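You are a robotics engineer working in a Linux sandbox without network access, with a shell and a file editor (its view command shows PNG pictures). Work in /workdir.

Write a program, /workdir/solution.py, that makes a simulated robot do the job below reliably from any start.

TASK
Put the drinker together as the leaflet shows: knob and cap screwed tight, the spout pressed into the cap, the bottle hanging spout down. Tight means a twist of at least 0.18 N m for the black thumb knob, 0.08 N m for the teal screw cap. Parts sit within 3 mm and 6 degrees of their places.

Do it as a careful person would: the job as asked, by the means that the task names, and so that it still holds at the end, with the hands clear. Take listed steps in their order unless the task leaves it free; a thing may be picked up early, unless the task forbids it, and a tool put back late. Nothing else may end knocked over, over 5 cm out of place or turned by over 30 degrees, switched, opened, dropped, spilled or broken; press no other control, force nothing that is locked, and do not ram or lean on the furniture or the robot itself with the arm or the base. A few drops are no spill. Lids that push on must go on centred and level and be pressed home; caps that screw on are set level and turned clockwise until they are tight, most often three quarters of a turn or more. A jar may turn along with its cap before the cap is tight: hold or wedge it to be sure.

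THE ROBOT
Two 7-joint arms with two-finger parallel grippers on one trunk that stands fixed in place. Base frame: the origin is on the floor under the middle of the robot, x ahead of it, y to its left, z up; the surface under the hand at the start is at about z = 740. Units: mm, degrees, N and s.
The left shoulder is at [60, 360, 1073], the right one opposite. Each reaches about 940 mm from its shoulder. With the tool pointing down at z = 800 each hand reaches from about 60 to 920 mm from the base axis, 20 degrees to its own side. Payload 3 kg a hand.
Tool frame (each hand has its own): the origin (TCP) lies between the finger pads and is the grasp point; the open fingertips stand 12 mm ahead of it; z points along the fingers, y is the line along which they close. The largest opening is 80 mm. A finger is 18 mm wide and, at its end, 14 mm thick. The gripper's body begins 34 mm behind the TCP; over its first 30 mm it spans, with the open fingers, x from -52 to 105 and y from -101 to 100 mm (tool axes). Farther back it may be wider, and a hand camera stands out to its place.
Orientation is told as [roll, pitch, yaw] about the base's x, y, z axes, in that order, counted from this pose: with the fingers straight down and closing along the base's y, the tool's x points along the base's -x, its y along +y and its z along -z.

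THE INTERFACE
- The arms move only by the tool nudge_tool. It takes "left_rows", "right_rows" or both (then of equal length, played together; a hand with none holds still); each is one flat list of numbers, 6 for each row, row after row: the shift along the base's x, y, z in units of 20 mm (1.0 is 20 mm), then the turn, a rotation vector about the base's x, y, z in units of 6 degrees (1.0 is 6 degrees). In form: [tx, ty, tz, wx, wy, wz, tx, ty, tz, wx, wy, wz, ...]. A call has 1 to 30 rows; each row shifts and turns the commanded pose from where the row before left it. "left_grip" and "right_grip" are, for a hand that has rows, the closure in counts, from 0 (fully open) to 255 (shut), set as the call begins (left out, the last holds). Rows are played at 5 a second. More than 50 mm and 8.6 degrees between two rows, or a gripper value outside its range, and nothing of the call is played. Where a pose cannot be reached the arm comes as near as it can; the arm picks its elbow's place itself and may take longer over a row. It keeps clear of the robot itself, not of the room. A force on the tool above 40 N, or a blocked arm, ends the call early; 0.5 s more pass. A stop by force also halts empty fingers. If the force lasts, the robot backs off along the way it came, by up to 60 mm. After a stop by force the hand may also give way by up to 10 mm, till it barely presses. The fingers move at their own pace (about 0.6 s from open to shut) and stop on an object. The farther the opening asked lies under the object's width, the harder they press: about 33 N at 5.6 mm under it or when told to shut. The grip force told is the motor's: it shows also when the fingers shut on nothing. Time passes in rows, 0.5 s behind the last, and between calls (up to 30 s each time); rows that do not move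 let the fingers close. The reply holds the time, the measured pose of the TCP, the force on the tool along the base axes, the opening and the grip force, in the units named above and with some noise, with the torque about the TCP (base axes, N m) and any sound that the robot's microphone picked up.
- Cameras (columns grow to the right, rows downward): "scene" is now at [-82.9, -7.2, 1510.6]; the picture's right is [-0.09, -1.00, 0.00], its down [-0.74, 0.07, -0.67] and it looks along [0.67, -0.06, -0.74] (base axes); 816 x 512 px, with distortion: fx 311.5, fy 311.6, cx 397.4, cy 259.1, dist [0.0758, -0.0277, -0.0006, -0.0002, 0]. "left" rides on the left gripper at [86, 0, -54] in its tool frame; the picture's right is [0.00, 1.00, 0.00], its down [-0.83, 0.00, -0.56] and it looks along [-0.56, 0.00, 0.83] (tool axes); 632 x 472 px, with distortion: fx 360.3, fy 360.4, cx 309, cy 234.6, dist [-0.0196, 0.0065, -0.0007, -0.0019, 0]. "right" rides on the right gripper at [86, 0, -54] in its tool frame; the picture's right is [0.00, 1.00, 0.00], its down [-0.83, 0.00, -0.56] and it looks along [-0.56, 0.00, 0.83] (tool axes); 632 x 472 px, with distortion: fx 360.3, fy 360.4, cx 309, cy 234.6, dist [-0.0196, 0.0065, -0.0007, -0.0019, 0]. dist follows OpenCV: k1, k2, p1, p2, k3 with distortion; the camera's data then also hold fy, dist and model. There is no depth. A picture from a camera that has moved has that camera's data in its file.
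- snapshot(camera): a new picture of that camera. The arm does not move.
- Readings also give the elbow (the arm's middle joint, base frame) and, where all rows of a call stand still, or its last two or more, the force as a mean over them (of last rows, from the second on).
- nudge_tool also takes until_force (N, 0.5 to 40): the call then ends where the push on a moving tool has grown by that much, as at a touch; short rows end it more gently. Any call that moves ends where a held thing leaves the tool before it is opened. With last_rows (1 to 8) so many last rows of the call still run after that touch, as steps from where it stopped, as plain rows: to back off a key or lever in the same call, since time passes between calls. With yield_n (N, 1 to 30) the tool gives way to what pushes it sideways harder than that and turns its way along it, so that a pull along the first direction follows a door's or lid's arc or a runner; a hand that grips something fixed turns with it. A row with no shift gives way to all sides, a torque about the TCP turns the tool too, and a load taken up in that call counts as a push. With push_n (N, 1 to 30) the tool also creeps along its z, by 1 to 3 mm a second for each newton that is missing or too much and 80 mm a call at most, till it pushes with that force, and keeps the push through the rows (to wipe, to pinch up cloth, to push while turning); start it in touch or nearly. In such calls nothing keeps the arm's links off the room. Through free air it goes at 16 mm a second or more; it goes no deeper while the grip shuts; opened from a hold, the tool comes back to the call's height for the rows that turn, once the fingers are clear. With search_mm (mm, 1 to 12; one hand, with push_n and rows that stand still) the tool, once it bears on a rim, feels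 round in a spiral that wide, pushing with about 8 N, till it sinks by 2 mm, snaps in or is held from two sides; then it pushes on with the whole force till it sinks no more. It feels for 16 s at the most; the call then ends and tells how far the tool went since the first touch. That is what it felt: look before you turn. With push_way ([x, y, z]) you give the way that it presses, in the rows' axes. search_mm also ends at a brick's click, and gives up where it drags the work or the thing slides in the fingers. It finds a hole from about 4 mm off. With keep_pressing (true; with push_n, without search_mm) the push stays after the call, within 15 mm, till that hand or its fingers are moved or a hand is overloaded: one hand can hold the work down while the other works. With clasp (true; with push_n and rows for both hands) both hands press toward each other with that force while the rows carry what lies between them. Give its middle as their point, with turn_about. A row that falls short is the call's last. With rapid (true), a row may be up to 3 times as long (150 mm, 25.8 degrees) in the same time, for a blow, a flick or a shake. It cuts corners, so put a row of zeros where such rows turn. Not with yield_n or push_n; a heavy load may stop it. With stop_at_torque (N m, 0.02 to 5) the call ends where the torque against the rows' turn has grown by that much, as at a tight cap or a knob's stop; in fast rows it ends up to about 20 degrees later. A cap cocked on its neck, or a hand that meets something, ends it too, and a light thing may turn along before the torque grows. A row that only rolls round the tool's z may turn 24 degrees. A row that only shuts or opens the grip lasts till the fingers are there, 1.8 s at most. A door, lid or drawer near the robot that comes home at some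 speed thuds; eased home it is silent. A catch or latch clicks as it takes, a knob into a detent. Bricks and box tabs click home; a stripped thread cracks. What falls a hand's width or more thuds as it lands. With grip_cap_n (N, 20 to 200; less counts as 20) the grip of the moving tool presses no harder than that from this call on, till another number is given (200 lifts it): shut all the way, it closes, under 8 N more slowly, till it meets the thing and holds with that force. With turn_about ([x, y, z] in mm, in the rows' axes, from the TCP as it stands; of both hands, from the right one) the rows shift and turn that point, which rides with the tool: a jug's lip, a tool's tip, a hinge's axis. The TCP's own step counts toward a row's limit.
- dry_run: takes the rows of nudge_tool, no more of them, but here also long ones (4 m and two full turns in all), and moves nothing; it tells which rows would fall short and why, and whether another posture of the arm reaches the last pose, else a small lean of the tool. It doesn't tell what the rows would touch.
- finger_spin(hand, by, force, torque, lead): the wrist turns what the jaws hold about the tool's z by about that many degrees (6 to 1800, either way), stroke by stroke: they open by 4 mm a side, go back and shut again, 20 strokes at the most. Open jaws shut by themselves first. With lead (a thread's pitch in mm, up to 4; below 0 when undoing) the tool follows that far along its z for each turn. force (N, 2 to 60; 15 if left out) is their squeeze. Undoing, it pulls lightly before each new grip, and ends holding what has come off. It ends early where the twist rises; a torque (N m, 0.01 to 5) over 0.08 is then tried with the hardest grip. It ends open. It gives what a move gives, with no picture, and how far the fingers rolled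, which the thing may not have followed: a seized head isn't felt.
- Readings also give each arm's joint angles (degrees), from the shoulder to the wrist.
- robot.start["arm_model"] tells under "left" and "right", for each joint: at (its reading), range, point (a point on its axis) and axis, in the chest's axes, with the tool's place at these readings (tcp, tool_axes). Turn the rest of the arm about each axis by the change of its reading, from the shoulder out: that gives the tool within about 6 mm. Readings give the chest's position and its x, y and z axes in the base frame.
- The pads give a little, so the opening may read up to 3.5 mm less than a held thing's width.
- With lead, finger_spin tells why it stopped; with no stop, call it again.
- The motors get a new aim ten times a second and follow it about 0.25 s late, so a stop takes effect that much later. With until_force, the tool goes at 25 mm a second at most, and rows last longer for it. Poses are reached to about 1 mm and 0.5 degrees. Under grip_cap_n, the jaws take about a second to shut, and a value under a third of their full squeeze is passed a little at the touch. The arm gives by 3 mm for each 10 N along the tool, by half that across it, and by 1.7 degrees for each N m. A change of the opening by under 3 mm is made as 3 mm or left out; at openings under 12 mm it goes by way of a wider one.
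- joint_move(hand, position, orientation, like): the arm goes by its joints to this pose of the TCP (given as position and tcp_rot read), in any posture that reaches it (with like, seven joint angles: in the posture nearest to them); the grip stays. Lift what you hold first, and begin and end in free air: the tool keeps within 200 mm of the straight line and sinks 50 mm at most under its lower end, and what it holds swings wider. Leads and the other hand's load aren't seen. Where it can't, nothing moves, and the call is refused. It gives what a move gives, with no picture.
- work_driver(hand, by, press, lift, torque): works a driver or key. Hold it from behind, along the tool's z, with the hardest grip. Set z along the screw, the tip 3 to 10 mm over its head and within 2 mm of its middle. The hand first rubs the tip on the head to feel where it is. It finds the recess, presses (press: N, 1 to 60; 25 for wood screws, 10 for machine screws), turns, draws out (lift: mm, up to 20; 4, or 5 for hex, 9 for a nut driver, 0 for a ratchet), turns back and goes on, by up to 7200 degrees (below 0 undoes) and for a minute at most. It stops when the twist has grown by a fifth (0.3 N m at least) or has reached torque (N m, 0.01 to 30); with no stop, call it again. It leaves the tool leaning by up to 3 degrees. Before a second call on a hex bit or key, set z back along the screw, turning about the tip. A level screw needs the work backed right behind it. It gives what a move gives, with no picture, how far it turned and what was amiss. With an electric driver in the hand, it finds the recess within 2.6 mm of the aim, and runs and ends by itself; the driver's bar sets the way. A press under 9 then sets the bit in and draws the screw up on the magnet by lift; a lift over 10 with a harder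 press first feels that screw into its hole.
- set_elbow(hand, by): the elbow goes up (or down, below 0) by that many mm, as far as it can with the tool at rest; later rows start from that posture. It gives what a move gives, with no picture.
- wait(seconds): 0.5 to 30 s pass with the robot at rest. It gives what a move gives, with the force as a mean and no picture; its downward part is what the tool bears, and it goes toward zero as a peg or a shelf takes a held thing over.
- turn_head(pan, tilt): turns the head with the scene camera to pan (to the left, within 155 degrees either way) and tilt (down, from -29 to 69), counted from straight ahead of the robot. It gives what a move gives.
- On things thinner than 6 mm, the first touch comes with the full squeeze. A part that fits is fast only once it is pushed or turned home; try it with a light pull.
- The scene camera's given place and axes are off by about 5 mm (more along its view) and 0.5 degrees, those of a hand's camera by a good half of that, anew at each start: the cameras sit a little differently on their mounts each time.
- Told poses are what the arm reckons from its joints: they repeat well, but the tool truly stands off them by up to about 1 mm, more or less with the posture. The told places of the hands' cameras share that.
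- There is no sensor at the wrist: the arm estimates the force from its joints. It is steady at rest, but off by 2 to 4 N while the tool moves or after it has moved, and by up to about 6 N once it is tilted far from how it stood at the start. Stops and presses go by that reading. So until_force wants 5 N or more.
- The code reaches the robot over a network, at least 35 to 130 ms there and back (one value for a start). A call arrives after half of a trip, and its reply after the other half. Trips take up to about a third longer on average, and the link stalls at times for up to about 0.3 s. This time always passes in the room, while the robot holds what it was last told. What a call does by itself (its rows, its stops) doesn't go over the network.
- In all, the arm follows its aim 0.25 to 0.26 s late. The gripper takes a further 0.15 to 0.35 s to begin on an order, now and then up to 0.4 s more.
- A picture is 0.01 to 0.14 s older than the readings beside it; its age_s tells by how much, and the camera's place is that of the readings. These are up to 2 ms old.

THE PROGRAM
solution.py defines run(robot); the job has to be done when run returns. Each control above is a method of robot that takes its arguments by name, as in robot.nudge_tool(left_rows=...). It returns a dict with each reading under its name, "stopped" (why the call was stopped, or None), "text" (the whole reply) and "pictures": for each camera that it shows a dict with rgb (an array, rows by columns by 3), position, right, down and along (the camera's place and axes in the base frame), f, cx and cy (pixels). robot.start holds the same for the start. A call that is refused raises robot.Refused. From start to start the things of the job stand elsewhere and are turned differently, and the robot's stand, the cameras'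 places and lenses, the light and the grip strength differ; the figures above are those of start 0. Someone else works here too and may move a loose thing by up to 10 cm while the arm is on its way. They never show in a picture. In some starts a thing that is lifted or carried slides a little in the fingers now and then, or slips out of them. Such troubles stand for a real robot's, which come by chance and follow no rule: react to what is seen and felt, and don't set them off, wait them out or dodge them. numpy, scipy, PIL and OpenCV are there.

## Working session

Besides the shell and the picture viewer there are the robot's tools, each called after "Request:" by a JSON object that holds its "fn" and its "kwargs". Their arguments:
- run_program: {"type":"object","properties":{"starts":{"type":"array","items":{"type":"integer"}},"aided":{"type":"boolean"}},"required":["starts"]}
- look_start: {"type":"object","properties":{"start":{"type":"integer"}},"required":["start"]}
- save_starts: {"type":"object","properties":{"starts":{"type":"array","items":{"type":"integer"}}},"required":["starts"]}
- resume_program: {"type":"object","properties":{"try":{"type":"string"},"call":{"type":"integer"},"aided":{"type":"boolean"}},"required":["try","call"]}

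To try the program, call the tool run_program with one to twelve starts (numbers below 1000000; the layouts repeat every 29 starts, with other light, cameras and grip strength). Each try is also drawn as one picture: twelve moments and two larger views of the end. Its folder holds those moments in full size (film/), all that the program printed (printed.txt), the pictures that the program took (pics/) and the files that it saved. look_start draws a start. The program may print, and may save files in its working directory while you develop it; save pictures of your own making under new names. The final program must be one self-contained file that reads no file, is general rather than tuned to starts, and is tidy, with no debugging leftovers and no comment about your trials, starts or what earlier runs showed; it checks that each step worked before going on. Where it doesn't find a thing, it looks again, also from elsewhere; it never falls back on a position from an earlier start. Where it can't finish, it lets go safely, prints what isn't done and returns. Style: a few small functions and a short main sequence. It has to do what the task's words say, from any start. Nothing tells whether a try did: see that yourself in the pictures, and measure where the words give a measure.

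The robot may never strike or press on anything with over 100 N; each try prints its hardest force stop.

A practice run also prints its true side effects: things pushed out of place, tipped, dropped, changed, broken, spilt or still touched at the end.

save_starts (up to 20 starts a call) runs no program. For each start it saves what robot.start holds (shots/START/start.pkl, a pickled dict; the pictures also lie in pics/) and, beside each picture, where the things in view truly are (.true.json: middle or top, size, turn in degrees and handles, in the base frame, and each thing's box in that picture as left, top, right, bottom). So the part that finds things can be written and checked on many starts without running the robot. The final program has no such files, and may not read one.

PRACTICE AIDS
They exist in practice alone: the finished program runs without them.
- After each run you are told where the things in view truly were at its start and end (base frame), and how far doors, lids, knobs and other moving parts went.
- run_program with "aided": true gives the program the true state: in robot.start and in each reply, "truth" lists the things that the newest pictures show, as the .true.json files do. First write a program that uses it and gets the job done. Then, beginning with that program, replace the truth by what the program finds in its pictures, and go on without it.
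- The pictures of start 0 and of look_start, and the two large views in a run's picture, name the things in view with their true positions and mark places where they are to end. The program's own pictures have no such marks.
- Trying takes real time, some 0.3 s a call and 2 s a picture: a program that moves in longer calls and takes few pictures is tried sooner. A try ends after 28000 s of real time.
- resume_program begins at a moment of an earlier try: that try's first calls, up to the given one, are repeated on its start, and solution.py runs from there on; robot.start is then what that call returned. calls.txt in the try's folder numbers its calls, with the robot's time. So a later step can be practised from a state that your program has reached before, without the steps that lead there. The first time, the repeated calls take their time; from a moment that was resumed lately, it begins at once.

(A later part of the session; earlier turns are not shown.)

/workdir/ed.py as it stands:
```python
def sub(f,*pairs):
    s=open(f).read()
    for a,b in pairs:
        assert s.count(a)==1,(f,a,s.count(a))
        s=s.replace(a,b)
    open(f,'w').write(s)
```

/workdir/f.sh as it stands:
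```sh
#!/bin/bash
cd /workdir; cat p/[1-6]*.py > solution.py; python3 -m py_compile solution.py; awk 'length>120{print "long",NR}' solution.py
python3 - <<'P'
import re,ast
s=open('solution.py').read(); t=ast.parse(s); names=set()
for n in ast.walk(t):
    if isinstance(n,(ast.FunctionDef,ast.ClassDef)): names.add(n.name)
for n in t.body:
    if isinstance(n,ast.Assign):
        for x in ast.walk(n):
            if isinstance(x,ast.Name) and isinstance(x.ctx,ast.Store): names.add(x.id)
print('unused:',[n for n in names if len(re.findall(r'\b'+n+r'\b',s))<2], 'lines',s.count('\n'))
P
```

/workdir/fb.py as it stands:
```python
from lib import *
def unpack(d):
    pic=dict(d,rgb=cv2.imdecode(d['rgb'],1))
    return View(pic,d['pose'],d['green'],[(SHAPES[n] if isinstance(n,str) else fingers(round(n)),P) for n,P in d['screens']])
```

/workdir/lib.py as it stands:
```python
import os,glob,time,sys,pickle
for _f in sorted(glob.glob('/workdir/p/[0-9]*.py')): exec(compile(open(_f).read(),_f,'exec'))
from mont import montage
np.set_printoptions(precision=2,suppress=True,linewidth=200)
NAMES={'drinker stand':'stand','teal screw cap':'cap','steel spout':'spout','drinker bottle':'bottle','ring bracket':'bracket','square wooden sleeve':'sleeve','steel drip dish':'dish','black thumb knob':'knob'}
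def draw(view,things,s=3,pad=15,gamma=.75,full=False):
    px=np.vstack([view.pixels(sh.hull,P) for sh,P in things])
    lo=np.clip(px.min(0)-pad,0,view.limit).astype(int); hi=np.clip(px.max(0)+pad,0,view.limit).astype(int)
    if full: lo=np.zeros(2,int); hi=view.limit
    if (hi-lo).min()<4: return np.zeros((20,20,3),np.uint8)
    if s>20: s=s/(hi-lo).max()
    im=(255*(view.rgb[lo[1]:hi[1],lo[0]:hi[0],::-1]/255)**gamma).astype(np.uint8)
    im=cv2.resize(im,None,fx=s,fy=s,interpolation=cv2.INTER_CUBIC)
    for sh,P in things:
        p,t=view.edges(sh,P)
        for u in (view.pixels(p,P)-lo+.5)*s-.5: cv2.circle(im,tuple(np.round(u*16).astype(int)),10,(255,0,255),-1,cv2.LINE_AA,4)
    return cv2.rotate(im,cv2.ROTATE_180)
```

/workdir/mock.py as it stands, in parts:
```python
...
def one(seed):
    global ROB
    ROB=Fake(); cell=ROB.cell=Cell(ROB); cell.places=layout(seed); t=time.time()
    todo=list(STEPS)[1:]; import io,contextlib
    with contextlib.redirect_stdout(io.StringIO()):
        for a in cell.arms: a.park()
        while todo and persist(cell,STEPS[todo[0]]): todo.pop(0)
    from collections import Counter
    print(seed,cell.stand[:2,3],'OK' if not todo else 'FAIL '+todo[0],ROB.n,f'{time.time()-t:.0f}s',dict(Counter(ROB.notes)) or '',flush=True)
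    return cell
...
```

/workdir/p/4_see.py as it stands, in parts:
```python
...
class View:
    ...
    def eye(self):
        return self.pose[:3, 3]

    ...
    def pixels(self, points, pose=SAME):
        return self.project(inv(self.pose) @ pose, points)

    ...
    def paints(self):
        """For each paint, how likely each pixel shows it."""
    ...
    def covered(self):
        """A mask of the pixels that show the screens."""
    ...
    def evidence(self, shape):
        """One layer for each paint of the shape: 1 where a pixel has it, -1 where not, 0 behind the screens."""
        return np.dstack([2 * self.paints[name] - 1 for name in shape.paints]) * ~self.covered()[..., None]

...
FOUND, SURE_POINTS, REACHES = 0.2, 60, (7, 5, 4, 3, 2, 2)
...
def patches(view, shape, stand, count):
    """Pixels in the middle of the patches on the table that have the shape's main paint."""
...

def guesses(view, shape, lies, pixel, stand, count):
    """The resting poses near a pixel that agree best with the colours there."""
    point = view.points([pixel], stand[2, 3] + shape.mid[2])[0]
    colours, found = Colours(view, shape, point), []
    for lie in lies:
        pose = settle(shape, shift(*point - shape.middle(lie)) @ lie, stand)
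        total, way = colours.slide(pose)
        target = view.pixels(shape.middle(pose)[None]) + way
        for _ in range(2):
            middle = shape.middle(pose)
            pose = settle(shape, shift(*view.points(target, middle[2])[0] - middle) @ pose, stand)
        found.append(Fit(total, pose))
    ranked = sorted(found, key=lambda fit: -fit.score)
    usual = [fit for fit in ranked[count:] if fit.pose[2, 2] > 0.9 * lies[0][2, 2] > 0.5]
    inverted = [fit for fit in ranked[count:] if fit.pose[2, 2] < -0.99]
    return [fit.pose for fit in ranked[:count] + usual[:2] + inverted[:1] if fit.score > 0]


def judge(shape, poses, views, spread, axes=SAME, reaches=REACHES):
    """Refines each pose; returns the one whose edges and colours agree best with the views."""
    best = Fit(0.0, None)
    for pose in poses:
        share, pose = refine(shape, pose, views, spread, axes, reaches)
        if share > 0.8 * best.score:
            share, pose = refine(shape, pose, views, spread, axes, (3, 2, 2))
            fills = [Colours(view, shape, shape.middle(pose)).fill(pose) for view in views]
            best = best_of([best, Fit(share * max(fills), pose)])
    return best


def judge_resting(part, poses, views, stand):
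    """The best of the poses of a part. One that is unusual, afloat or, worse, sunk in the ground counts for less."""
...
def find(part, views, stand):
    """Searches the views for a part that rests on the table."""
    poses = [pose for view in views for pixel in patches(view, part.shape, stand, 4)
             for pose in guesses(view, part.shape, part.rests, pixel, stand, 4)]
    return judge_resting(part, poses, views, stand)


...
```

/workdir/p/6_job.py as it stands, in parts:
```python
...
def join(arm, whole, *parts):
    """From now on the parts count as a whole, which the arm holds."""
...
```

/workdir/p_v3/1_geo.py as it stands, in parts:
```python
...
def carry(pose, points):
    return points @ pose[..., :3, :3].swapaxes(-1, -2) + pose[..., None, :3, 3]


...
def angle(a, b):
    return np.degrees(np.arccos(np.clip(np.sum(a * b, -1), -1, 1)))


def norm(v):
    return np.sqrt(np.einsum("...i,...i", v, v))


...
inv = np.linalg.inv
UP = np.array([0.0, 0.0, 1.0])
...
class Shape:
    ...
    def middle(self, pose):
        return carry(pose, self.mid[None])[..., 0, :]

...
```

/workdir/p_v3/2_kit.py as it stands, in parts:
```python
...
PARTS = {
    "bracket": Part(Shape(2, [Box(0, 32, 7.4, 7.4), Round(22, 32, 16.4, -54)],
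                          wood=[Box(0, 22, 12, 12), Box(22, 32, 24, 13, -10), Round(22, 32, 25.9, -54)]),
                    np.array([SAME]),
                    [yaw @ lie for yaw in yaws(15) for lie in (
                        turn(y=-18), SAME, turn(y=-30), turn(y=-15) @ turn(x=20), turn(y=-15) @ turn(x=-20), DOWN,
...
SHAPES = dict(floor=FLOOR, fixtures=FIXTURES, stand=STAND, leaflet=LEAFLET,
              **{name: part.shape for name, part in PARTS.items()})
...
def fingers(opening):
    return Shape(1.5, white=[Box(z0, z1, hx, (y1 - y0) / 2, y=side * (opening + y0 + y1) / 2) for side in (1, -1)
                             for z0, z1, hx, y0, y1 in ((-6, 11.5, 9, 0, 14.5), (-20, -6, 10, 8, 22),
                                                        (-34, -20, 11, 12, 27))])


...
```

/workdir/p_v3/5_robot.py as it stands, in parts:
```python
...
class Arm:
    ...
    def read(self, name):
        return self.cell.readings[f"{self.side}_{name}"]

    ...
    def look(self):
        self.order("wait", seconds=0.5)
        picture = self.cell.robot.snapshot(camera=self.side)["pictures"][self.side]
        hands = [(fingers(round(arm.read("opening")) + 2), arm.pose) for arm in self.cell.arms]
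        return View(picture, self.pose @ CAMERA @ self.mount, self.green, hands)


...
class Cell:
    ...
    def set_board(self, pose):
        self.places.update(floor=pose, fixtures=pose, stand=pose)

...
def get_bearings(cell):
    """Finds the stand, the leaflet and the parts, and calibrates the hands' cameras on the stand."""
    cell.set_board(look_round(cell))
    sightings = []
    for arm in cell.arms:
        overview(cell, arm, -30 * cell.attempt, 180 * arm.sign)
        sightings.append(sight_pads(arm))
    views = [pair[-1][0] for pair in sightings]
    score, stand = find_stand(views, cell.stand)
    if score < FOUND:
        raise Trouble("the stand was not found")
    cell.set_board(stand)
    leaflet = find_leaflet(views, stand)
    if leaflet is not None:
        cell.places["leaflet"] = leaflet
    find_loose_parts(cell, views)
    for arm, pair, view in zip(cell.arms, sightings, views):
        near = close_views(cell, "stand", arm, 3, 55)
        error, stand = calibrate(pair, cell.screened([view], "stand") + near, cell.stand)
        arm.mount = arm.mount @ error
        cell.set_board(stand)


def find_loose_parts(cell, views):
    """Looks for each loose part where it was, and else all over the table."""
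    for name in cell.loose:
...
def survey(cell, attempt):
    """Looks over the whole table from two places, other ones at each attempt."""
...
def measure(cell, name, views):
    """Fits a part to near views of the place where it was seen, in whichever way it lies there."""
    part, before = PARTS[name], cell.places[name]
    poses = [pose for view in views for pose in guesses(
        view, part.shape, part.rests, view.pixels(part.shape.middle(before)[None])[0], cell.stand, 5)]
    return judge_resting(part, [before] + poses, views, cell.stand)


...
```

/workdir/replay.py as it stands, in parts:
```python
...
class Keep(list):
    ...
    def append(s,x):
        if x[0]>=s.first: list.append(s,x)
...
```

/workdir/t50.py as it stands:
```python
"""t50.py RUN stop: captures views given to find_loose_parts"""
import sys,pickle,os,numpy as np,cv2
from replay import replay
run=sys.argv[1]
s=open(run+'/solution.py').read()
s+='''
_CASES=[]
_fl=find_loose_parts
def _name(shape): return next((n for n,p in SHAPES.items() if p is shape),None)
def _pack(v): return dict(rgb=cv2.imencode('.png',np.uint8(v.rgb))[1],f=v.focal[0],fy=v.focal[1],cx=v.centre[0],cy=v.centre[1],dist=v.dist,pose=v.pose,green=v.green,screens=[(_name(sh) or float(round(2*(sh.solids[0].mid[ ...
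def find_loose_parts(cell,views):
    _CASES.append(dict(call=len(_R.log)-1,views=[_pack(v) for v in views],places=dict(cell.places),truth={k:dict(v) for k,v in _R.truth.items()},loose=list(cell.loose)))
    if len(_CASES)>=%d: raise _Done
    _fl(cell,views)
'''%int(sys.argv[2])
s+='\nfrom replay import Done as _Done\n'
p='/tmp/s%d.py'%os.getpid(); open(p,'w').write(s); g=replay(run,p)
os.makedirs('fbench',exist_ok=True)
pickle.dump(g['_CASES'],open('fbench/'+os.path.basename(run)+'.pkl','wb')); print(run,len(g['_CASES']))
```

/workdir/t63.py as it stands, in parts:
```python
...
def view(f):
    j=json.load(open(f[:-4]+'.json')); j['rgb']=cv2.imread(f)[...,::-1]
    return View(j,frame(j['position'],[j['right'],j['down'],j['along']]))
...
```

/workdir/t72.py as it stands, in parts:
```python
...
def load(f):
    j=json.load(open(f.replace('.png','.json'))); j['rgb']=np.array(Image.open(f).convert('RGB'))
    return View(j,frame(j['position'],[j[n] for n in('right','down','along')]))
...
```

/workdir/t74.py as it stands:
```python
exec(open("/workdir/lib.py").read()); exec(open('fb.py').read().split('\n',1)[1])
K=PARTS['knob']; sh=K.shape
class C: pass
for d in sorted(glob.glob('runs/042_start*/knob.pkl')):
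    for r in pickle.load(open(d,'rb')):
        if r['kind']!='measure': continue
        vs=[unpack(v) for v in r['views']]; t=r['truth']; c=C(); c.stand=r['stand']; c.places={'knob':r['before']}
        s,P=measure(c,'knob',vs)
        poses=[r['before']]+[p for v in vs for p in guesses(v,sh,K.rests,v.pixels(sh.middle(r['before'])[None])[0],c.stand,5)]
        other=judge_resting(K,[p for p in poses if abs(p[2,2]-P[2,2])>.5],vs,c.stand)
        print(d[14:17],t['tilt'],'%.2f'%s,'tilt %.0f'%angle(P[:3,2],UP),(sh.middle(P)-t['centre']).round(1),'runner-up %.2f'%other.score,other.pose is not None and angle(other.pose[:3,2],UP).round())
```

View /workdir/v/a.png

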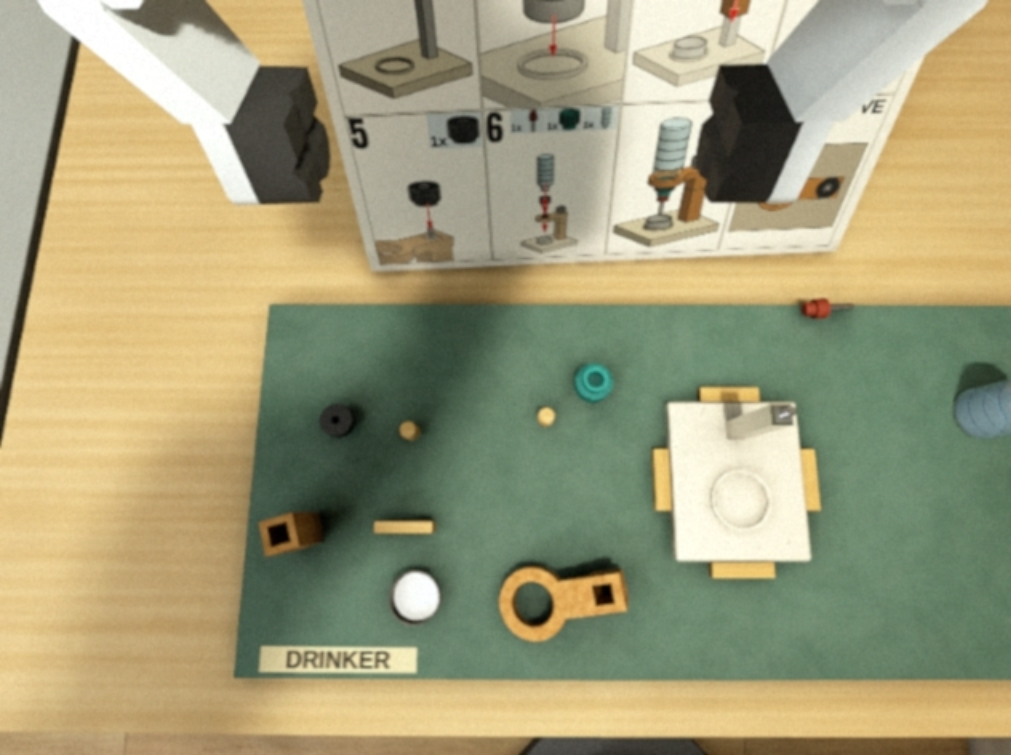

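```bash
cd /workdir; cat replay.py | head -40; timeout 500 python3 t50.py runs/043_start507 1 2>&1 | tail -2; cat > t75.py <<'E'
from fb import *
C=pickle.load(open('fbench/043_start507.pkl','rb'))[0]
vs=[unpack(v) for v in C['views']]; P=C['places']; v=vs[0]
v.screens[2:]=[(SHAPES[n],p) for n,p in P.items() if n!='floor']
sh=SHAPES['sleeve']; print(list(patches(v,sh,P['stand'],4)), v.pixels(np.array([C['truth']['sleeve']['centre']])))
ims=[v.rgb[...,::-1].astype(np.uint8)]+[cv2.cvtColor(np.uint8(255*v.paints[n]),cv2.COLOR_GRAY2BGR) for n in('wood','pine')]
width = int(0.8 * sh.size * v.focal[0] / (v.eye[2] - P['stand'][2, 3])) | 1
paint = np.maximum(v.evidence(sh)[..., 0], 0)
blobs = cv2.blur(paint, (width, width)) - cv2.blur(paint, (4 * width, 4 * width)); print(width,blobs.max())
ims.append(cv2.cvtColor(np.uint8(255*np.clip(3*blobs,0,1)),cv2.COLOR_GRAY2BGR))
ims=[cv2.rotate(i,cv2.ROTATE_180) for i in ims]
cv2.imwrite('v/a.png',np.vstack([np.hstack(ims[:2]),np.hstack(ims[2:])]))
L=(v.log-v.green)[::-1,::-1]
for p in[(333,192),(330,195),(336,188),(325,178),(341,172),(375,350),(362,335),(400,100),(300,60)]:
    l=L[p]; print(p,v.rgb[::-1,::-1][p],l[1].round(2),(l[::2]-l[1]).round(2))
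E
python3 t75.py
```

```text
"""replay.py RUN [solution]: runs a program on the recorded replies of a run (dev only)"""
import sys,os,pickle,cv2,numpy as np
class Done(BaseException): pass
class Replay:
    replay=True
    class Refused(Exception): pass
    def __init__(s,run):
        s.log=pickle.load(open(run+'/log.pkl','rb')); s.i=0; s.start=s.dec(s.log[0][2])
    def dec(s,r):
        r=dict(r)
        if r.get('pictures'): r['pictures']={c:dict(p,rgb=cv2.imdecode(p['rgb'],1)) for c,p in r['pictures'].items()}
        return r
    def __getattr__(s,name):
        def call(**k):
            s.i+=1
            if s.i>=len(s.log) or s.i>getattr(Replay,'stop',1e9): raise Done
            n,k0,r=s.log[s.i]
            if n!=name: print('DIVERGED at',s.i,n,name); raise Done
            if isinstance(r,str): raise s.Refused(r)
            return s.dec(r)
        return call
class Keep(list):
    def __init__(s,first): s.first=first
    def append(s,x):
        if x[0]>=s.first: list.append(s,x)
def replay(run,sol=None,stop=1e9,first=1e9):
    run=os.path.abspath(run); g={'__name__':'sol'}; sol=os.path.abspath(sol) if sol else run+'/solution.py'
    exec(compile(open(sol).read(),sol,'exec'),g); g['_SHOW']=Keep(first); Replay.stop=stop
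    cwd=os.getcwd(); os.makedirs('/tmp/rp%d'%os.getpid(),exist_ok=True); os.chdir('/tmp/rp%d'%os.getpid())
    try: g['run'](Replay(run))
    except Done: pass
    os.chdir(cwd); return g
runs/043_start507 1
[array([273.,  98.]), array([442., 139.]), array([315., 101.])] [[449.22 138.14]]
21 0.62575346
(333, 192) [64. 40. 12.] -1.13 [ 0.64 -0.8 ]
(330, 195) [55. 32.  8.] -1.3 [ 0.68 -0.74]
(336, 188) [71. 43.  9.] -1.0 [ 0.64 -0.87]
(325, 178) [138. 100.  53.] -0.34 [ 0.54 -0.4 ]
(341, 172) [109.  77.  38.] -0.61 [ 0.57 -0.47]
(375, 350) [227. 174.  93.] 0.23 [ 0.48 -0.39]
(362, 335) [220. 169.  95.] 0.17 [ 0.47 -0.34]
(400, 100) [190. 163. 114.] 0.19 [ 0.37 -0.13]
(300, 60) [235. 207. 147.] 0.4 [ 0.34 -0.12]
```

View /workdir/v/a.png

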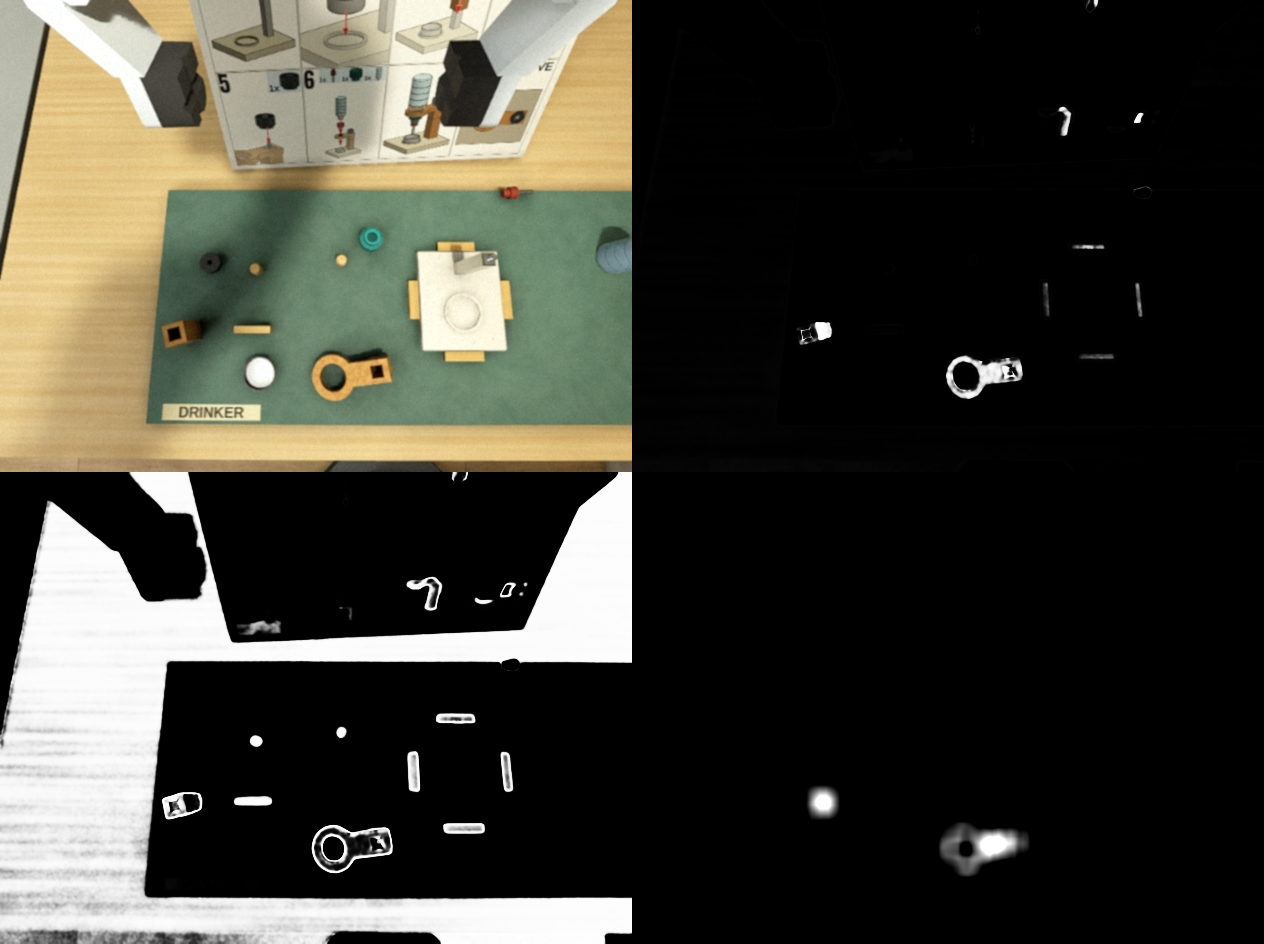

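```bash
cd /workdir; (for d in runs/035_start{353,401,406,411,416,421,426,431} runs/042_start{572,601,630} runs/043_start511 runs/044_start688; do echo $d; done) | xargs -P 2 -I{} timeout 250 python3 t50.py {} 2 2>&1 | tail -14
cat > t76.py <<'E'
from fb import *
import fb,lib
src=open('p/4_see.py').read(); a=src.index('def guesses'); b=src.index('def judge(')
old=lib.guesses; exec(src[a:b].replace(' if fit.score > 0]',']').replace('def guesses','def new'),lib.__dict__); new=lib.new
for f in sorted(glob.glob('fbench/*.pkl'))[int(sys.argv[1])::2]:
    for C in pickle.load(open(f,'rb'))[:2]:
        vs=[unpack(v) for v in C['views']]; out=[]
        for g in old,new:
            lib.guesses=g; P={k:p for k,p in C['places'].items() if k not in C['loose']}; row=[]; t=time.time()
            for n in C['loose']:
                for v in vs: v.screens[2:]=[(SHAPES[k],p) for k,p in P.items() if k!='floor']
                s,p=find(PARTS[n],vs,P['stand']); tr=C['truth'].get(n)
                if s>.7*FOUND: P[n]=p
                row.append(f"{n[:3]} {s:.2f}"+('' if p is None or not tr else '/%.0f'%norm(SHAPES[n].middle(p)-tr['centre'])))
            out.append(row)
        print(f[7:-4],C['call'],[(a,b) for a,b in zip(*out) if a!=b] or 'same',f'{time.time()-t:.0f}s',flush=True)
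E
(timeout 400 python3 t76.py 0 > m0.txt & timeout 400 python3 t76.py 1 > m1.txt; wait); cat m0.txt m1.txt
```

```text
runs/035_start401 2
runs/035_start353 2
runs/035_start406 2
runs/035_start411 2
runs/035_start416 2
runs/035_start421 2
runs/035_start426 2
runs/035_start431 2
runs/042_start572 2
runs/042_start601 2
runs/042_start630 2
runs/043_start511 2
runs/044_start688 2
028_start130 17 [('sle 0.00', 'sle 0.44/2')] 8s
028_start130 44 [('sle 0.00', 'sle 0.41/0')] 8s
035_start401 17 [('kno 0.14/5', 'kno 0.22/2')] 9s
035_start401 44 same 8s
035_start411 17 same 11s
035_start411 44 [('kno 0.36/1', 'kno 0.36/2')] 9s
035_start421 17 same 10s
035_start421 44 same 10s
035_start431 17 same 9s
035_start431 44 same 9s
042_start601 17 same 8s
042_start601 44 same 9s
043_start507 17 [('sle 0.00', 'sle 0.40/2')] 7s
044_start688 17 same 10s
044_start688 44 same 8s
035_start353 17 same 9s
035_start353 44 same 8s
035_start406 17 same 6s
035_start406 44 same 6s
035_start416 17 same 9s
035_start416 44 same 7s
035_start426 17 same 9s
035_start426 44 same 7s
042_start572 17 same 9s
042_start572 44 same 9s
042_start630 17 same 8s
042_start630 44 same 8s
043_start511 16 same 9s
043_start511 43 same 7s
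```

```bash
cd /workdir; cat > t77.py <<'E'
from fb import *
import fb,lib
src=open('p/4_see.py').read(); a=src.index('def guesses'); b=src.index('def judge(')
old=lib.guesses; exec(src[a:b].replace(' if fit.score > 0]',']').replace('def guesses','def new'),lib.__dict__); new=lib.new
for f in sorted(glob.glob('fbench/*.pkl'))[int(sys.argv[1])::2]:
    for C in pickle.load(open(f,'rb'))[1:2]:
        vs=[unpack(v) for v in C['views']]; out=[]
        for g in old,new:
            lib.guesses=g; P=dict(C['places']); row=[]
            for v in vs: v.screens[2:]=[(SHAPES[k],p) for k,p in P.items() if k!='floor']
            for n in C['loose']: row.append(find(PARTS[n],vs,P['stand']).score)
            out.append(row)
        print(f[7:-4],np.array(out[0]),np.array(out[1]),flush=True)
E
(timeout 400 python3 t77.py 0 > m0.txt & timeout 400 python3 t77.py 1 > m1.txt; wait); cat m0.txt m1.txt
python3 - <<'E'
from ed import sub
sub('p/4_see.py',("inverted[:1] if fit.score > 0]","inverted[:1]]"))
sub('p/5_robot.py',('''        arm.mount = arm.mount @ error
        cell.set_board(stand)
''','''        arm.mount = arm.mount @ error
        cell.set_board(stand)
    for attempt in range(1, 5):
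        if any(name not in cell.places for name in cell.loose):
            survey(cell, attempt)
'''))
E
./f.sh; (timeout 500 python3 mock.py 0 8 > m0.txt & timeout 500 python3 mock.py 8 16 > m1.txt; wait); cat m0.txt m1.txt | cut -c1-220
```

```text
028_start130 [0.   0.   0.   0.5  0.25 0.   0.  ] [0.17 0.41 0.16 0.5  0.25 0.   0.21]
035_start401 [0.   0.   0.   0.17 0.28 0.   0.  ] [0.   0.   0.   0.17 0.28 0.   0.  ]
035_start411 [0.   0.   0.   0.17 0.   0.   0.  ] [0.   0.   0.   0.17 0.32 0.   0.  ]
035_start421 [0.   0.   0.   0.19 0.   0.   0.  ] [0.   0.   0.   0.19 0.07 0.   0.  ]
035_start431 [0.   0.   0.   0.23 0.28 0.   0.  ] [0.   0.05 0.   0.23 0.28 0.   0.  ]
042_start601 [0.   0.   0.   0.19 0.28 0.   0.  ] [0.   0.   0.   0.19 0.28 0.   0.  ]
044_start688 [0.   0.   0.   0.19 0.25 0.   0.  ] [0.   0.   0.   0.19 0.25 0.   0.  ]
035_start353 [0.   0.   0.   0.16 0.18 0.   0.  ] [0.   0.   0.   0.16 0.26 0.   0.  ]
035_start406 [0.   0.   0.   0.18 0.21 0.   0.  ] [0.   0.   0.   0.18 0.21 0.   0.  ]
035_start416 [0.   0.   0.   0.18 0.24 0.   0.  ] [0.   0.   0.   0.18 0.24 0.   0.  ]
035_start426 [0.   0.   0.   0.19 0.   0.   0.  ] [0.   0.   0.   0.19 0.08 0.   0.  ]
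042_start572 [0.   0.33 0.   0.19 0.24 0.   0.  ] [0.   0.33 0.   0.19 0.24 0.   0.  ]
042_start630 [0.   0.   0.   0.21 0.28 0.   0.  ] [0.   0.   0.   0.21 0.28 0.   0.  ]
043_start511 [0.   0.   0.   0.19 0.3  0.   0.  ] [0.   0.   0.   0.19 0.3  0.   0.  ]
unused: ['run'] lines 1588
0 [623.  60.] OK 207 28s {'re-bottle': 1}
1 [573.  10.] OK 187 21s 
2 [623. -40.] OK 189 27s 
3 [623. -90.] OK 196 27s 
4 [623. 110.] OK 247 41s {'re-sleeve': 1, 're-bottle': 1, 're-cap': 1}
5 [623. 110.] OK 206 28s {'re-spout': 1}
6 [573.  10.] OK 189 26s 
7 [673.  60.] OK 189 26s 
8 [623. -40.] OK 193 28s 
9 [573. 110.] OK 207 25s {'re-bottle': 1}
10 [623. 110.] OK 225 32s {'re-bottle': 1, 're-cap': 1}
11 [523. -90.] OK 214 43s {'re-spout': 1}
12 [573. -40.] OK 209 31s {'re-spout': 1}
13 [673. 110.] OK 190 23s 
14 [523. 110.] OK 206 26s {'re-bottle': 1}
15 [673.  60.] OK 228 34s {'re-bottle': 1, 're-spout': 1}
```

```bash
cd /workdir; cat > t78.py <<'E'
from fb import *
for f in sorted(glob.glob('fbench/*.pkl'))[int(sys.argv[1])::2]:
    for C in pickle.load(open(f,'rb'))[1:2]:
        vs=[unpack(v) for v in C['views']]; P=dict(C['places']); row=[]
        for v in vs: v.screens[2:]=[(SHAPES[k],p) for k,p in P.items() if k!='floor']
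        for n in 'dish','knob':
            s,p=find(PARTS[n],vs,P['stand'])
            if s>.14:
                m=SHAPES[n].middle(p); k=min(C['truth'],key=lambda k:norm(m[:2]-C['truth'][k]['centre'][:2]))
                row.append(f"{n} {s:.2f} at {carry(inv(P['stand']),m[None])[0].round()} tilt {angle(p[:3,2],UP):.0f} near {k} {norm(m[:2]-C['truth'][k]['centre'][:2]):.0f}")
        print(f[7:-4],row,flush=True)
E
(timeout 400 python3 t78.py 0 > m0.txt & timeout 400 python3 t78.py 1 > m1.txt; wait); cat m0.txt m1.txt
```

```text
028_start130 ['dish 0.50 at [-89. 250.   7.] tilt 0 near dish 0', 'knob 0.25 at [ 259. -388.   -9.] tilt 0 near bottle 272']
035_start401 ['dish 0.17 at [-136.  286.    7.] tilt 0 near knob 68', 'knob 0.28 at [-119.  220.    8.] tilt 0 near knob 1']
035_start411 ['dish 0.17 at [-136.  291.    7.] tilt 0 near sleeve 164', 'knob 0.32 at [-138.  290.   13.] tilt 91 near sleeve 163']
035_start421 ['dish 0.19 at [-135.  327.    7.] tilt 0 near bracket 225']
035_start431 ['dish 0.23 at [ 203. -102.  -10.] tilt 0 near spout 173', 'knob 0.28 at [ 261. -375.   -9.] tilt 0 near spout 342']
042_start601 ['dish 0.19 at [ 200. -241.  -10.] tilt 0 near bottle 126', 'knob 0.28 at [ 240. -384.   -9.] tilt 0 near bottle 239']
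044_start688 ['dish 0.19 at [-133.  317.    7.] tilt 0 near bracket 115', 'knob 0.25 at [ 264. -385.   -9.] tilt 0 near bottle 256']
035_start353 ['dish 0.16 at [-137.  322.    7.] tilt 0 near sleeve 192', 'knob 0.26 at [-140.  312.    8.] tilt 0 near sleeve 184']
035_start406 ['dish 0.18 at [-134.  290.    7.] tilt 0 near sleeve 103', 'knob 0.21 at [ 243. -372.   -9.] tilt 0 near cap 219']
035_start416 ['dish 0.18 at [-134.  265.    7.] tilt 0 near bracket 89', 'knob 0.24 at [-143.  151.    8.] tilt 0 near bracket 25']
035_start426 ['dish 0.19 at [-134.  294.    7.] tilt 0 near knob 52']
042_start572 ['dish 0.19 at [-133.  293.    7.] tilt 0 near bracket 97', 'knob 0.24 at [ 256. -380.   -9.] tilt 0 near bottle 248']
042_start630 ['dish 0.21 at [-133.  290.    7.] tilt 0 near bracket 96', 'knob 0.28 at [ 254. -382.   -9.] tilt 0 near bottle 246']
043_start511 ['dish 0.19 at [-133.  327.    7.] tilt 0 near knob 143', 'knob 0.30 at [ 254. -384.   -9.] tilt 0 near cap 233']
```

```bash
cd /workdir; cat > t79.py <<'E'
from fb import *
ims=[]
for f in ['043_start511','042_start630','035_start411','035_start353']:
    C=pickle.load(open(f'fbench/{f}.pkl','rb'))[1]
    vs=[unpack(v) for v in C['views']]; P=dict(C['places'])
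    for v in vs: v.screens[2:]=[(SHAPES[k],p) for k,p in P.items() if k!='floor']
    s,p=find(PARTS['knob'],vs,P['stand'])
    v=min(vs,key=lambda v:abs(v.eye[1]-p[1,3]))
    im=np.uint8(v.rgb[...,::-1]).copy(); c=v.pixels(SHAPES['knob'].middle(p)[None])[0]; cv2.circle(im,tuple(int(x) for x in c),16,(255,0,255),1)
    ims.append(cv2.rotate(im,cv2.ROTATE_180))
cv2.imwrite('v/a.png',np.vstack([np.hstack(ims[:2]),np.hstack(ims[2:])]))
E
python3 t79.py
```

```text
(no output)
```

View /workdir/v/a.png

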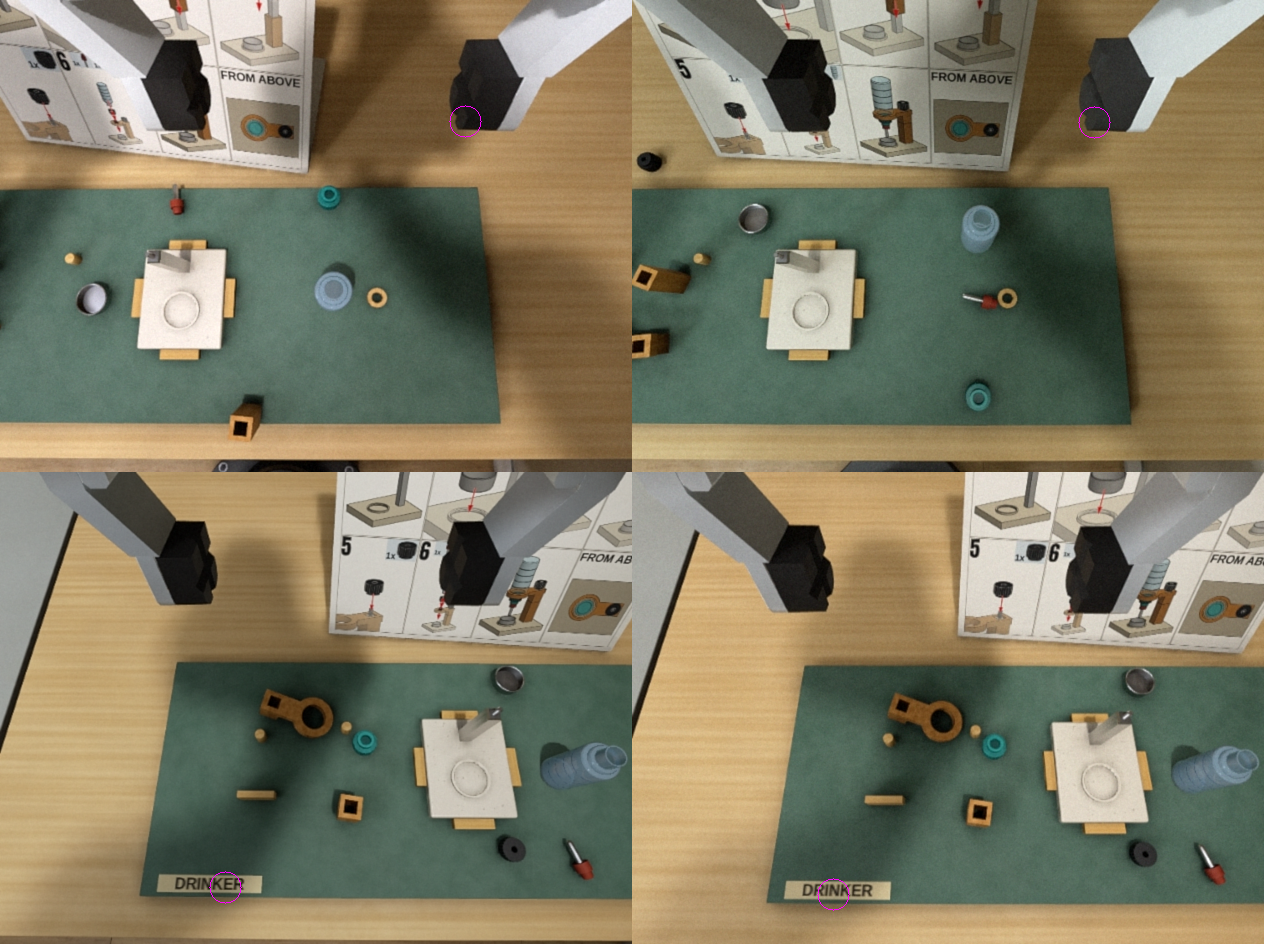

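```bash
cd /workdir; python3 - <<'E'
from ed import sub
sub('p/4_see.py',
("    return [fit.pose for fit in ranked[:count] + usual[:2] + inverted[:1]]","    return ranked[:count] + usual[:2] + inverted[:1]"),
('''    """The resting poses near a pixel that agree best with the colours there."""''','''    """The resting poses near a pixel that agree best with the colours there; above 0, most of the colours do."""'''),
('''    poses = [pose for view in views for pixel in patches(view, part.shape, stand, 4)
             for pose in guesses(view, part.shape, part.rests, pixel, stand, 4)]
    return judge_resting(part, poses, views, stand)''',
'''    fits = [fit for view in views for pixel in patches(view, part.shape, stand, 4)
            for fit in guesses(view, part.shape, part.rests, pixel, stand, 4)]
    return judge_resting(part, [fit.pose for fit in [fit for fit in fits if fit.score > 0] or fits], views, stand)'''))
sub('p/5_robot.py',
('''    poses = [pose for view in views for pose in guesses(
        view, part.shape, part.rests, view.pixels(part.shape.middle(before)[None])[0], cell.stand, 5)]
    return judge_resting(part, [before] + poses, views, cell.stand)''',
'''    fits = [fit for view in views for fit in guesses(
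        view, part.shape, part.rests, view.pixels(part.shape.middle(before)[None])[0], cell.stand, 5)]
    return judge_resting(part, [before] + [fit.pose for fit in fits if fit.score > 0], views, cell.stand)'''))
E
cat > t80.py <<'E'
from fb import *
ims=[]
for f in ['043_start511','042_start630','035_start431','035_start406']:
    C=pickle.load(open(f'fbench/{f}.pkl','rb'))[1]
    v=unpack(C['views'][1]); im=np.uint8(v.rgb[...,::-1]).copy(); m=v.covered(); im[m]=im[m]//2+np.uint8([100,0,100])
    ims.append(cv2.rotate(im,cv2.ROTATE_180)[:200]); print([n for n,_ in C['views'][1]['screens']])
cv2.imwrite('v/a.png',np.vstack([np.hstack(ims[:2]),np.hstack(ims[2:])]))
E
python3 t80.py
```

```text
[72.0, 72.0]
[72.0, 72.0]
[72.0, 73.0]
[73.0, 73.0]
```

View /workdir/v/a.png

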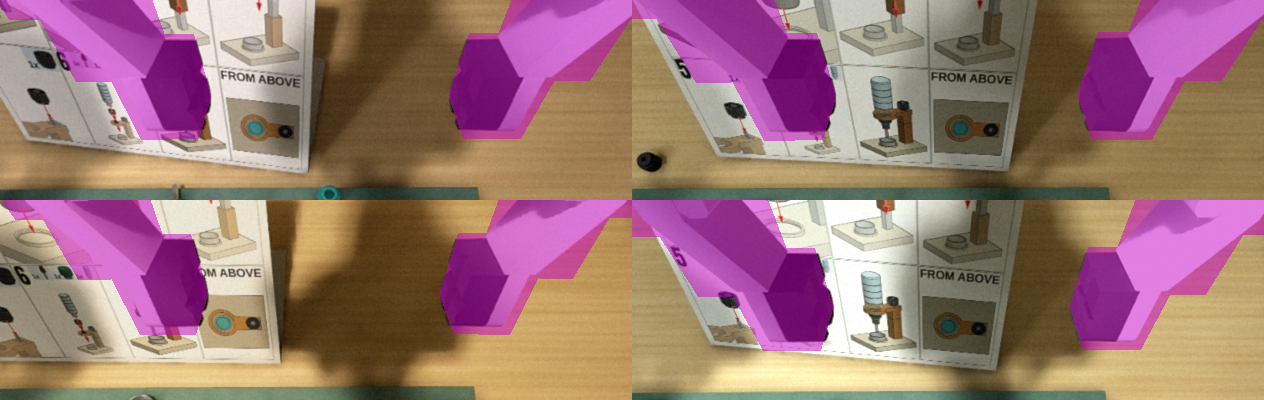

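```bash
cd /workdir; python3 - <<'E'
from ed import sub
sub('p/5_robot.py',('''(fingers(round(arm.read("opening")) + 2), arm.pose)''','''(fingers(round(arm.read("opening")) + (2 if arm.load else -1)), arm.pose)'''))
E
./f.sh; cat > t81.py <<'E'
from fb import *
for f in sorted(glob.glob('fbench/*.pkl'))[int(sys.argv[1])::2]:
    for C in pickle.load(open(f,'rb'))[:2]:
        for v in C['views']: v['screens']=[(n-3,p) for n,p in v['screens']]
        vs=[unpack(v) for v in C['views']]; P={k:p for k,p in C['places'].items() if k not in C['loose']}; row=[]
        for n in C['loose']:
            for v in vs: v.screens[2:]=[(SHAPES[k],p) for k,p in P.items() if k!='floor']
            s,p=find(PARTS[n],vs,P['stand']); tr=C['truth'].get(n)
            if s>.7*FOUND: P[n]=p
            row.append(f"{n[:3]} {s:.2f}"+('' if p is None or not tr else '/%.0f'%norm(SHAPES[n].middle(p)-tr['centre'])))
        for v in vs: v.screens[2:]=[(SHAPES[k],p) for k,p in P.items() if k!='floor']
        print(f[7:-4],C['call'],' '.join(row),'| false knob %.2f'%find(PARTS['knob'],vs,P['stand']).score,flush=True)
E
(timeout 500 python3 t81.py 0 > m0.txt & timeout 500 python3 t81.py 1 > m1.txt; wait); cat m0.txt m1.txt; sed -i 's/\[p for v in vs for p in guesses/[p.pose for v in vs for p in guesses/' t74.py; python3 t74.py | awk '{print $1,$2,$3,$5}' | tr '\n' ';'
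```

```text
unused: ['run'] lines 1588
028_start130 17 bra 0.54/1 sle 0.44/2 bot 0.47/2 dis 0.52/2 kno 0.59/2 cap 0.75/1 spo 0.54/2 | false knob 0.02
028_start130 44 bra 0.55/1 sle 0.41/0 bot 0.49/1 dis 0.50/0 kno 0.60/0 cap 0.77/0 spo 0.56/1 | false knob 0.11
035_start401 17 bra 0.60/2 sle 0.53/2 bot 0.45/3 dis 0.48/2 kno 0.14/5 cap 0.58/2 spo 0.59/2 | false knob 0.10
035_start401 44 bra 0.59/2 sle 0.40/2 bot 0.47/2 dis 0.45/2 kno 0.28/1 cap 0.60/2 spo 0.58/1 | false knob 0.11
035_start411 17 bra 0.52/0 sle 0.49/1 bot 0.48/0 dis 0.48/0 kno 0.47/0 cap 0.65/1 spo 0.47/2 | false knob 0.28
035_start411 44 bra 0.52/2 sle 0.50/1 bot 0.48/1 dis 0.43/1 kno 0.36/1 cap 0.60/1 spo 0.49/2 | false knob 0.32
035_start421 17 bra 0.57/1 sle 0.64/1 bot 0.53/2 dis 0.44/1 kno 0.52/1 cap 0.58/3 spo 0.45/1 | false knob 0.09
035_start421 44 bra 0.60/1 sle 0.54/1 bot 0.51/1 dis 0.43/1 kno 0.48/1 cap 0.59/2 spo 0.49/1 | false knob 0.07
035_start431 17 bra 0.66/2 sle 0.56/1 bot 0.50/1 dis 0.47/1 kno 0.40/1 cap 0.62/1 spo 0.44/1 | false knob 0.25
035_start431 44 bra 0.67/1 sle 0.53/0 bot 0.49/0 dis 0.45/1 kno 0.38/1 cap 0.62/1 spo 0.45/1 | false knob 0.21
042_start601 17 bra 0.44/1 sle 0.52/1 bot 0.48/2 dis 0.51/2 kno 0.33/3 cap 0.48/1 spo 0.50/2 | false knob 0.13
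042_start601 44 bra 0.54/1 sle 0.46/1 bot 0.46/3 dis 0.50/2 kno 0.35/1 cap 0.48/1 spo 0.50/3 | false knob 0.12
043_start507 17 bra 0.52/2 sle 0.40/2 bot 0.44/3 dis 0.50/2 kno 0.49/2 cap 0.71/2 spo 0.51/2 | false knob 0.09
044_start688 17 bra 0.55/2 sle 0.55/1 bot 0.44/2 dis 0.51/2 kno 0.38/1 cap 0.43/1 spo 0.46/2 | false knob 0.07
044_start688 44 bra 0.60/1 sle 0.55/1 bot 0.49/1 dis 0.51/1 kno 0.41/2 cap 0.44/1 spo 0.46/2 | false knob 0.12
035_start353 17 bra 0.55/3 sle 0.59/2 bot 0.47/2 dis 0.46/3 kno 0.50/2 cap 0.64/2 spo 0.43/1 | false knob 0.24
035_start353 44 bra 0.60/2 sle 0.59/1 bot 0.44/1 dis 0.42/3 kno 0.47/1 cap 0.67/1 spo 0.45/1 | false knob 0.26
035_start406 17 bra 0.49/2 sle 0.42/3 bot 0.31/2 dis 0.49/3 kno 0.39/2 cap 0.51/2 spo 0.64/2 | false knob 0.11
035_start406 44 bra 0.62/1 sle 0.46/0 bot 0.42/2 dis 0.55/1 kno 0.42/0 cap 0.58/1 spo 0.69/1 | false knob 0.12
035_start416 17 bra 0.51/3 sle 0.48/4 bot 0.49/3 dis 0.52/2 kno 0.51/2 cap 0.54/4 spo 0.46/3 | false knob 0.21
035_start416 44 bra 0.61/1 sle 0.52/2 bot 0.48/1 dis 0.56/1 kno 0.54/1 cap 0.50/2 spo 0.48/1 | false knob 0.08
035_start426 17 bra 0.63/3 sle 0.64/3 bot 0.68/4 dis 0.53/3 kno 0.49/4 cap 0.74/3 spo 0.55/3 | false knob 0.00
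035_start426 44 bra 0.57/2 sle 0.46/1 bot 0.64/0 dis 0.50/0 kno 0.52/2 cap 0.75/1 spo 0.51/0 | false knob 0.08
042_start572 17 bra 0.58/1 sle 0.59/2 bot 0.47/1 dis 0.51/1 kno 0.36/3 cap 0.43/2 spo 0.47/2 | false knob 0.04
042_start572 44 bra 0.56/0 sle 0.51/1 bot 0.40/3 dis 0.50/1 kno 0.32/2 cap 0.43/0 spo 0.47/1 | false knob 0.11
042_start630 17 bra 0.49/1 sle 0.51/2 bot 0.40/3 dis 0.60/3 kno 0.31/2 cap 0.50/2 spo 0.54/2 | false knob 0.11
042_start630 44 bra 0.59/1 sle 0.55/1 bot 0.45/2 dis 0.56/1 kno 0.34/1 cap 0.47/1 spo 0.47/1 | false knob 0.09
043_start511 16 bra 0.60/4 sle 0.61/2 bot 0.55/3 dis 0.55/2 kno 0.55/2 cap 0.64/3 spo 0.47/2 | false knob 0.10
043_start511 43 bra 0.59/5 sle 0.47/1 bot 0.48/2 dis 0.53/1 kno 0.53/1 cap 0.58/1 spo 0.45/1 | false knob 0.11
543 180 0.39 180;543 0 0.47 0;572 180 0.39 180;572 180 0.47 180;572 0 0.44 0;601 180 0.40 180;601 0 0.52 0;630 180 0.47 180;630 0 0.56 0;659 180 0.43 180;659 0 0.54 0;688 180 0.33 180;688 180 0.40 180;688 0 0.43 0;717 180 0.36 180;717 0 0.35 0;746 180 0.45 180;746 0 0.55 0;775 180 0.40 180;775 0 0.46 0;
```

```bash
cd /workdir; ./f.sh; cp solution.py final_v4.py; grep -nE "open\(|pickle|truth|test|start [0-9]" solution.py
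```

```text
unused: ['run'] lines 1588
```

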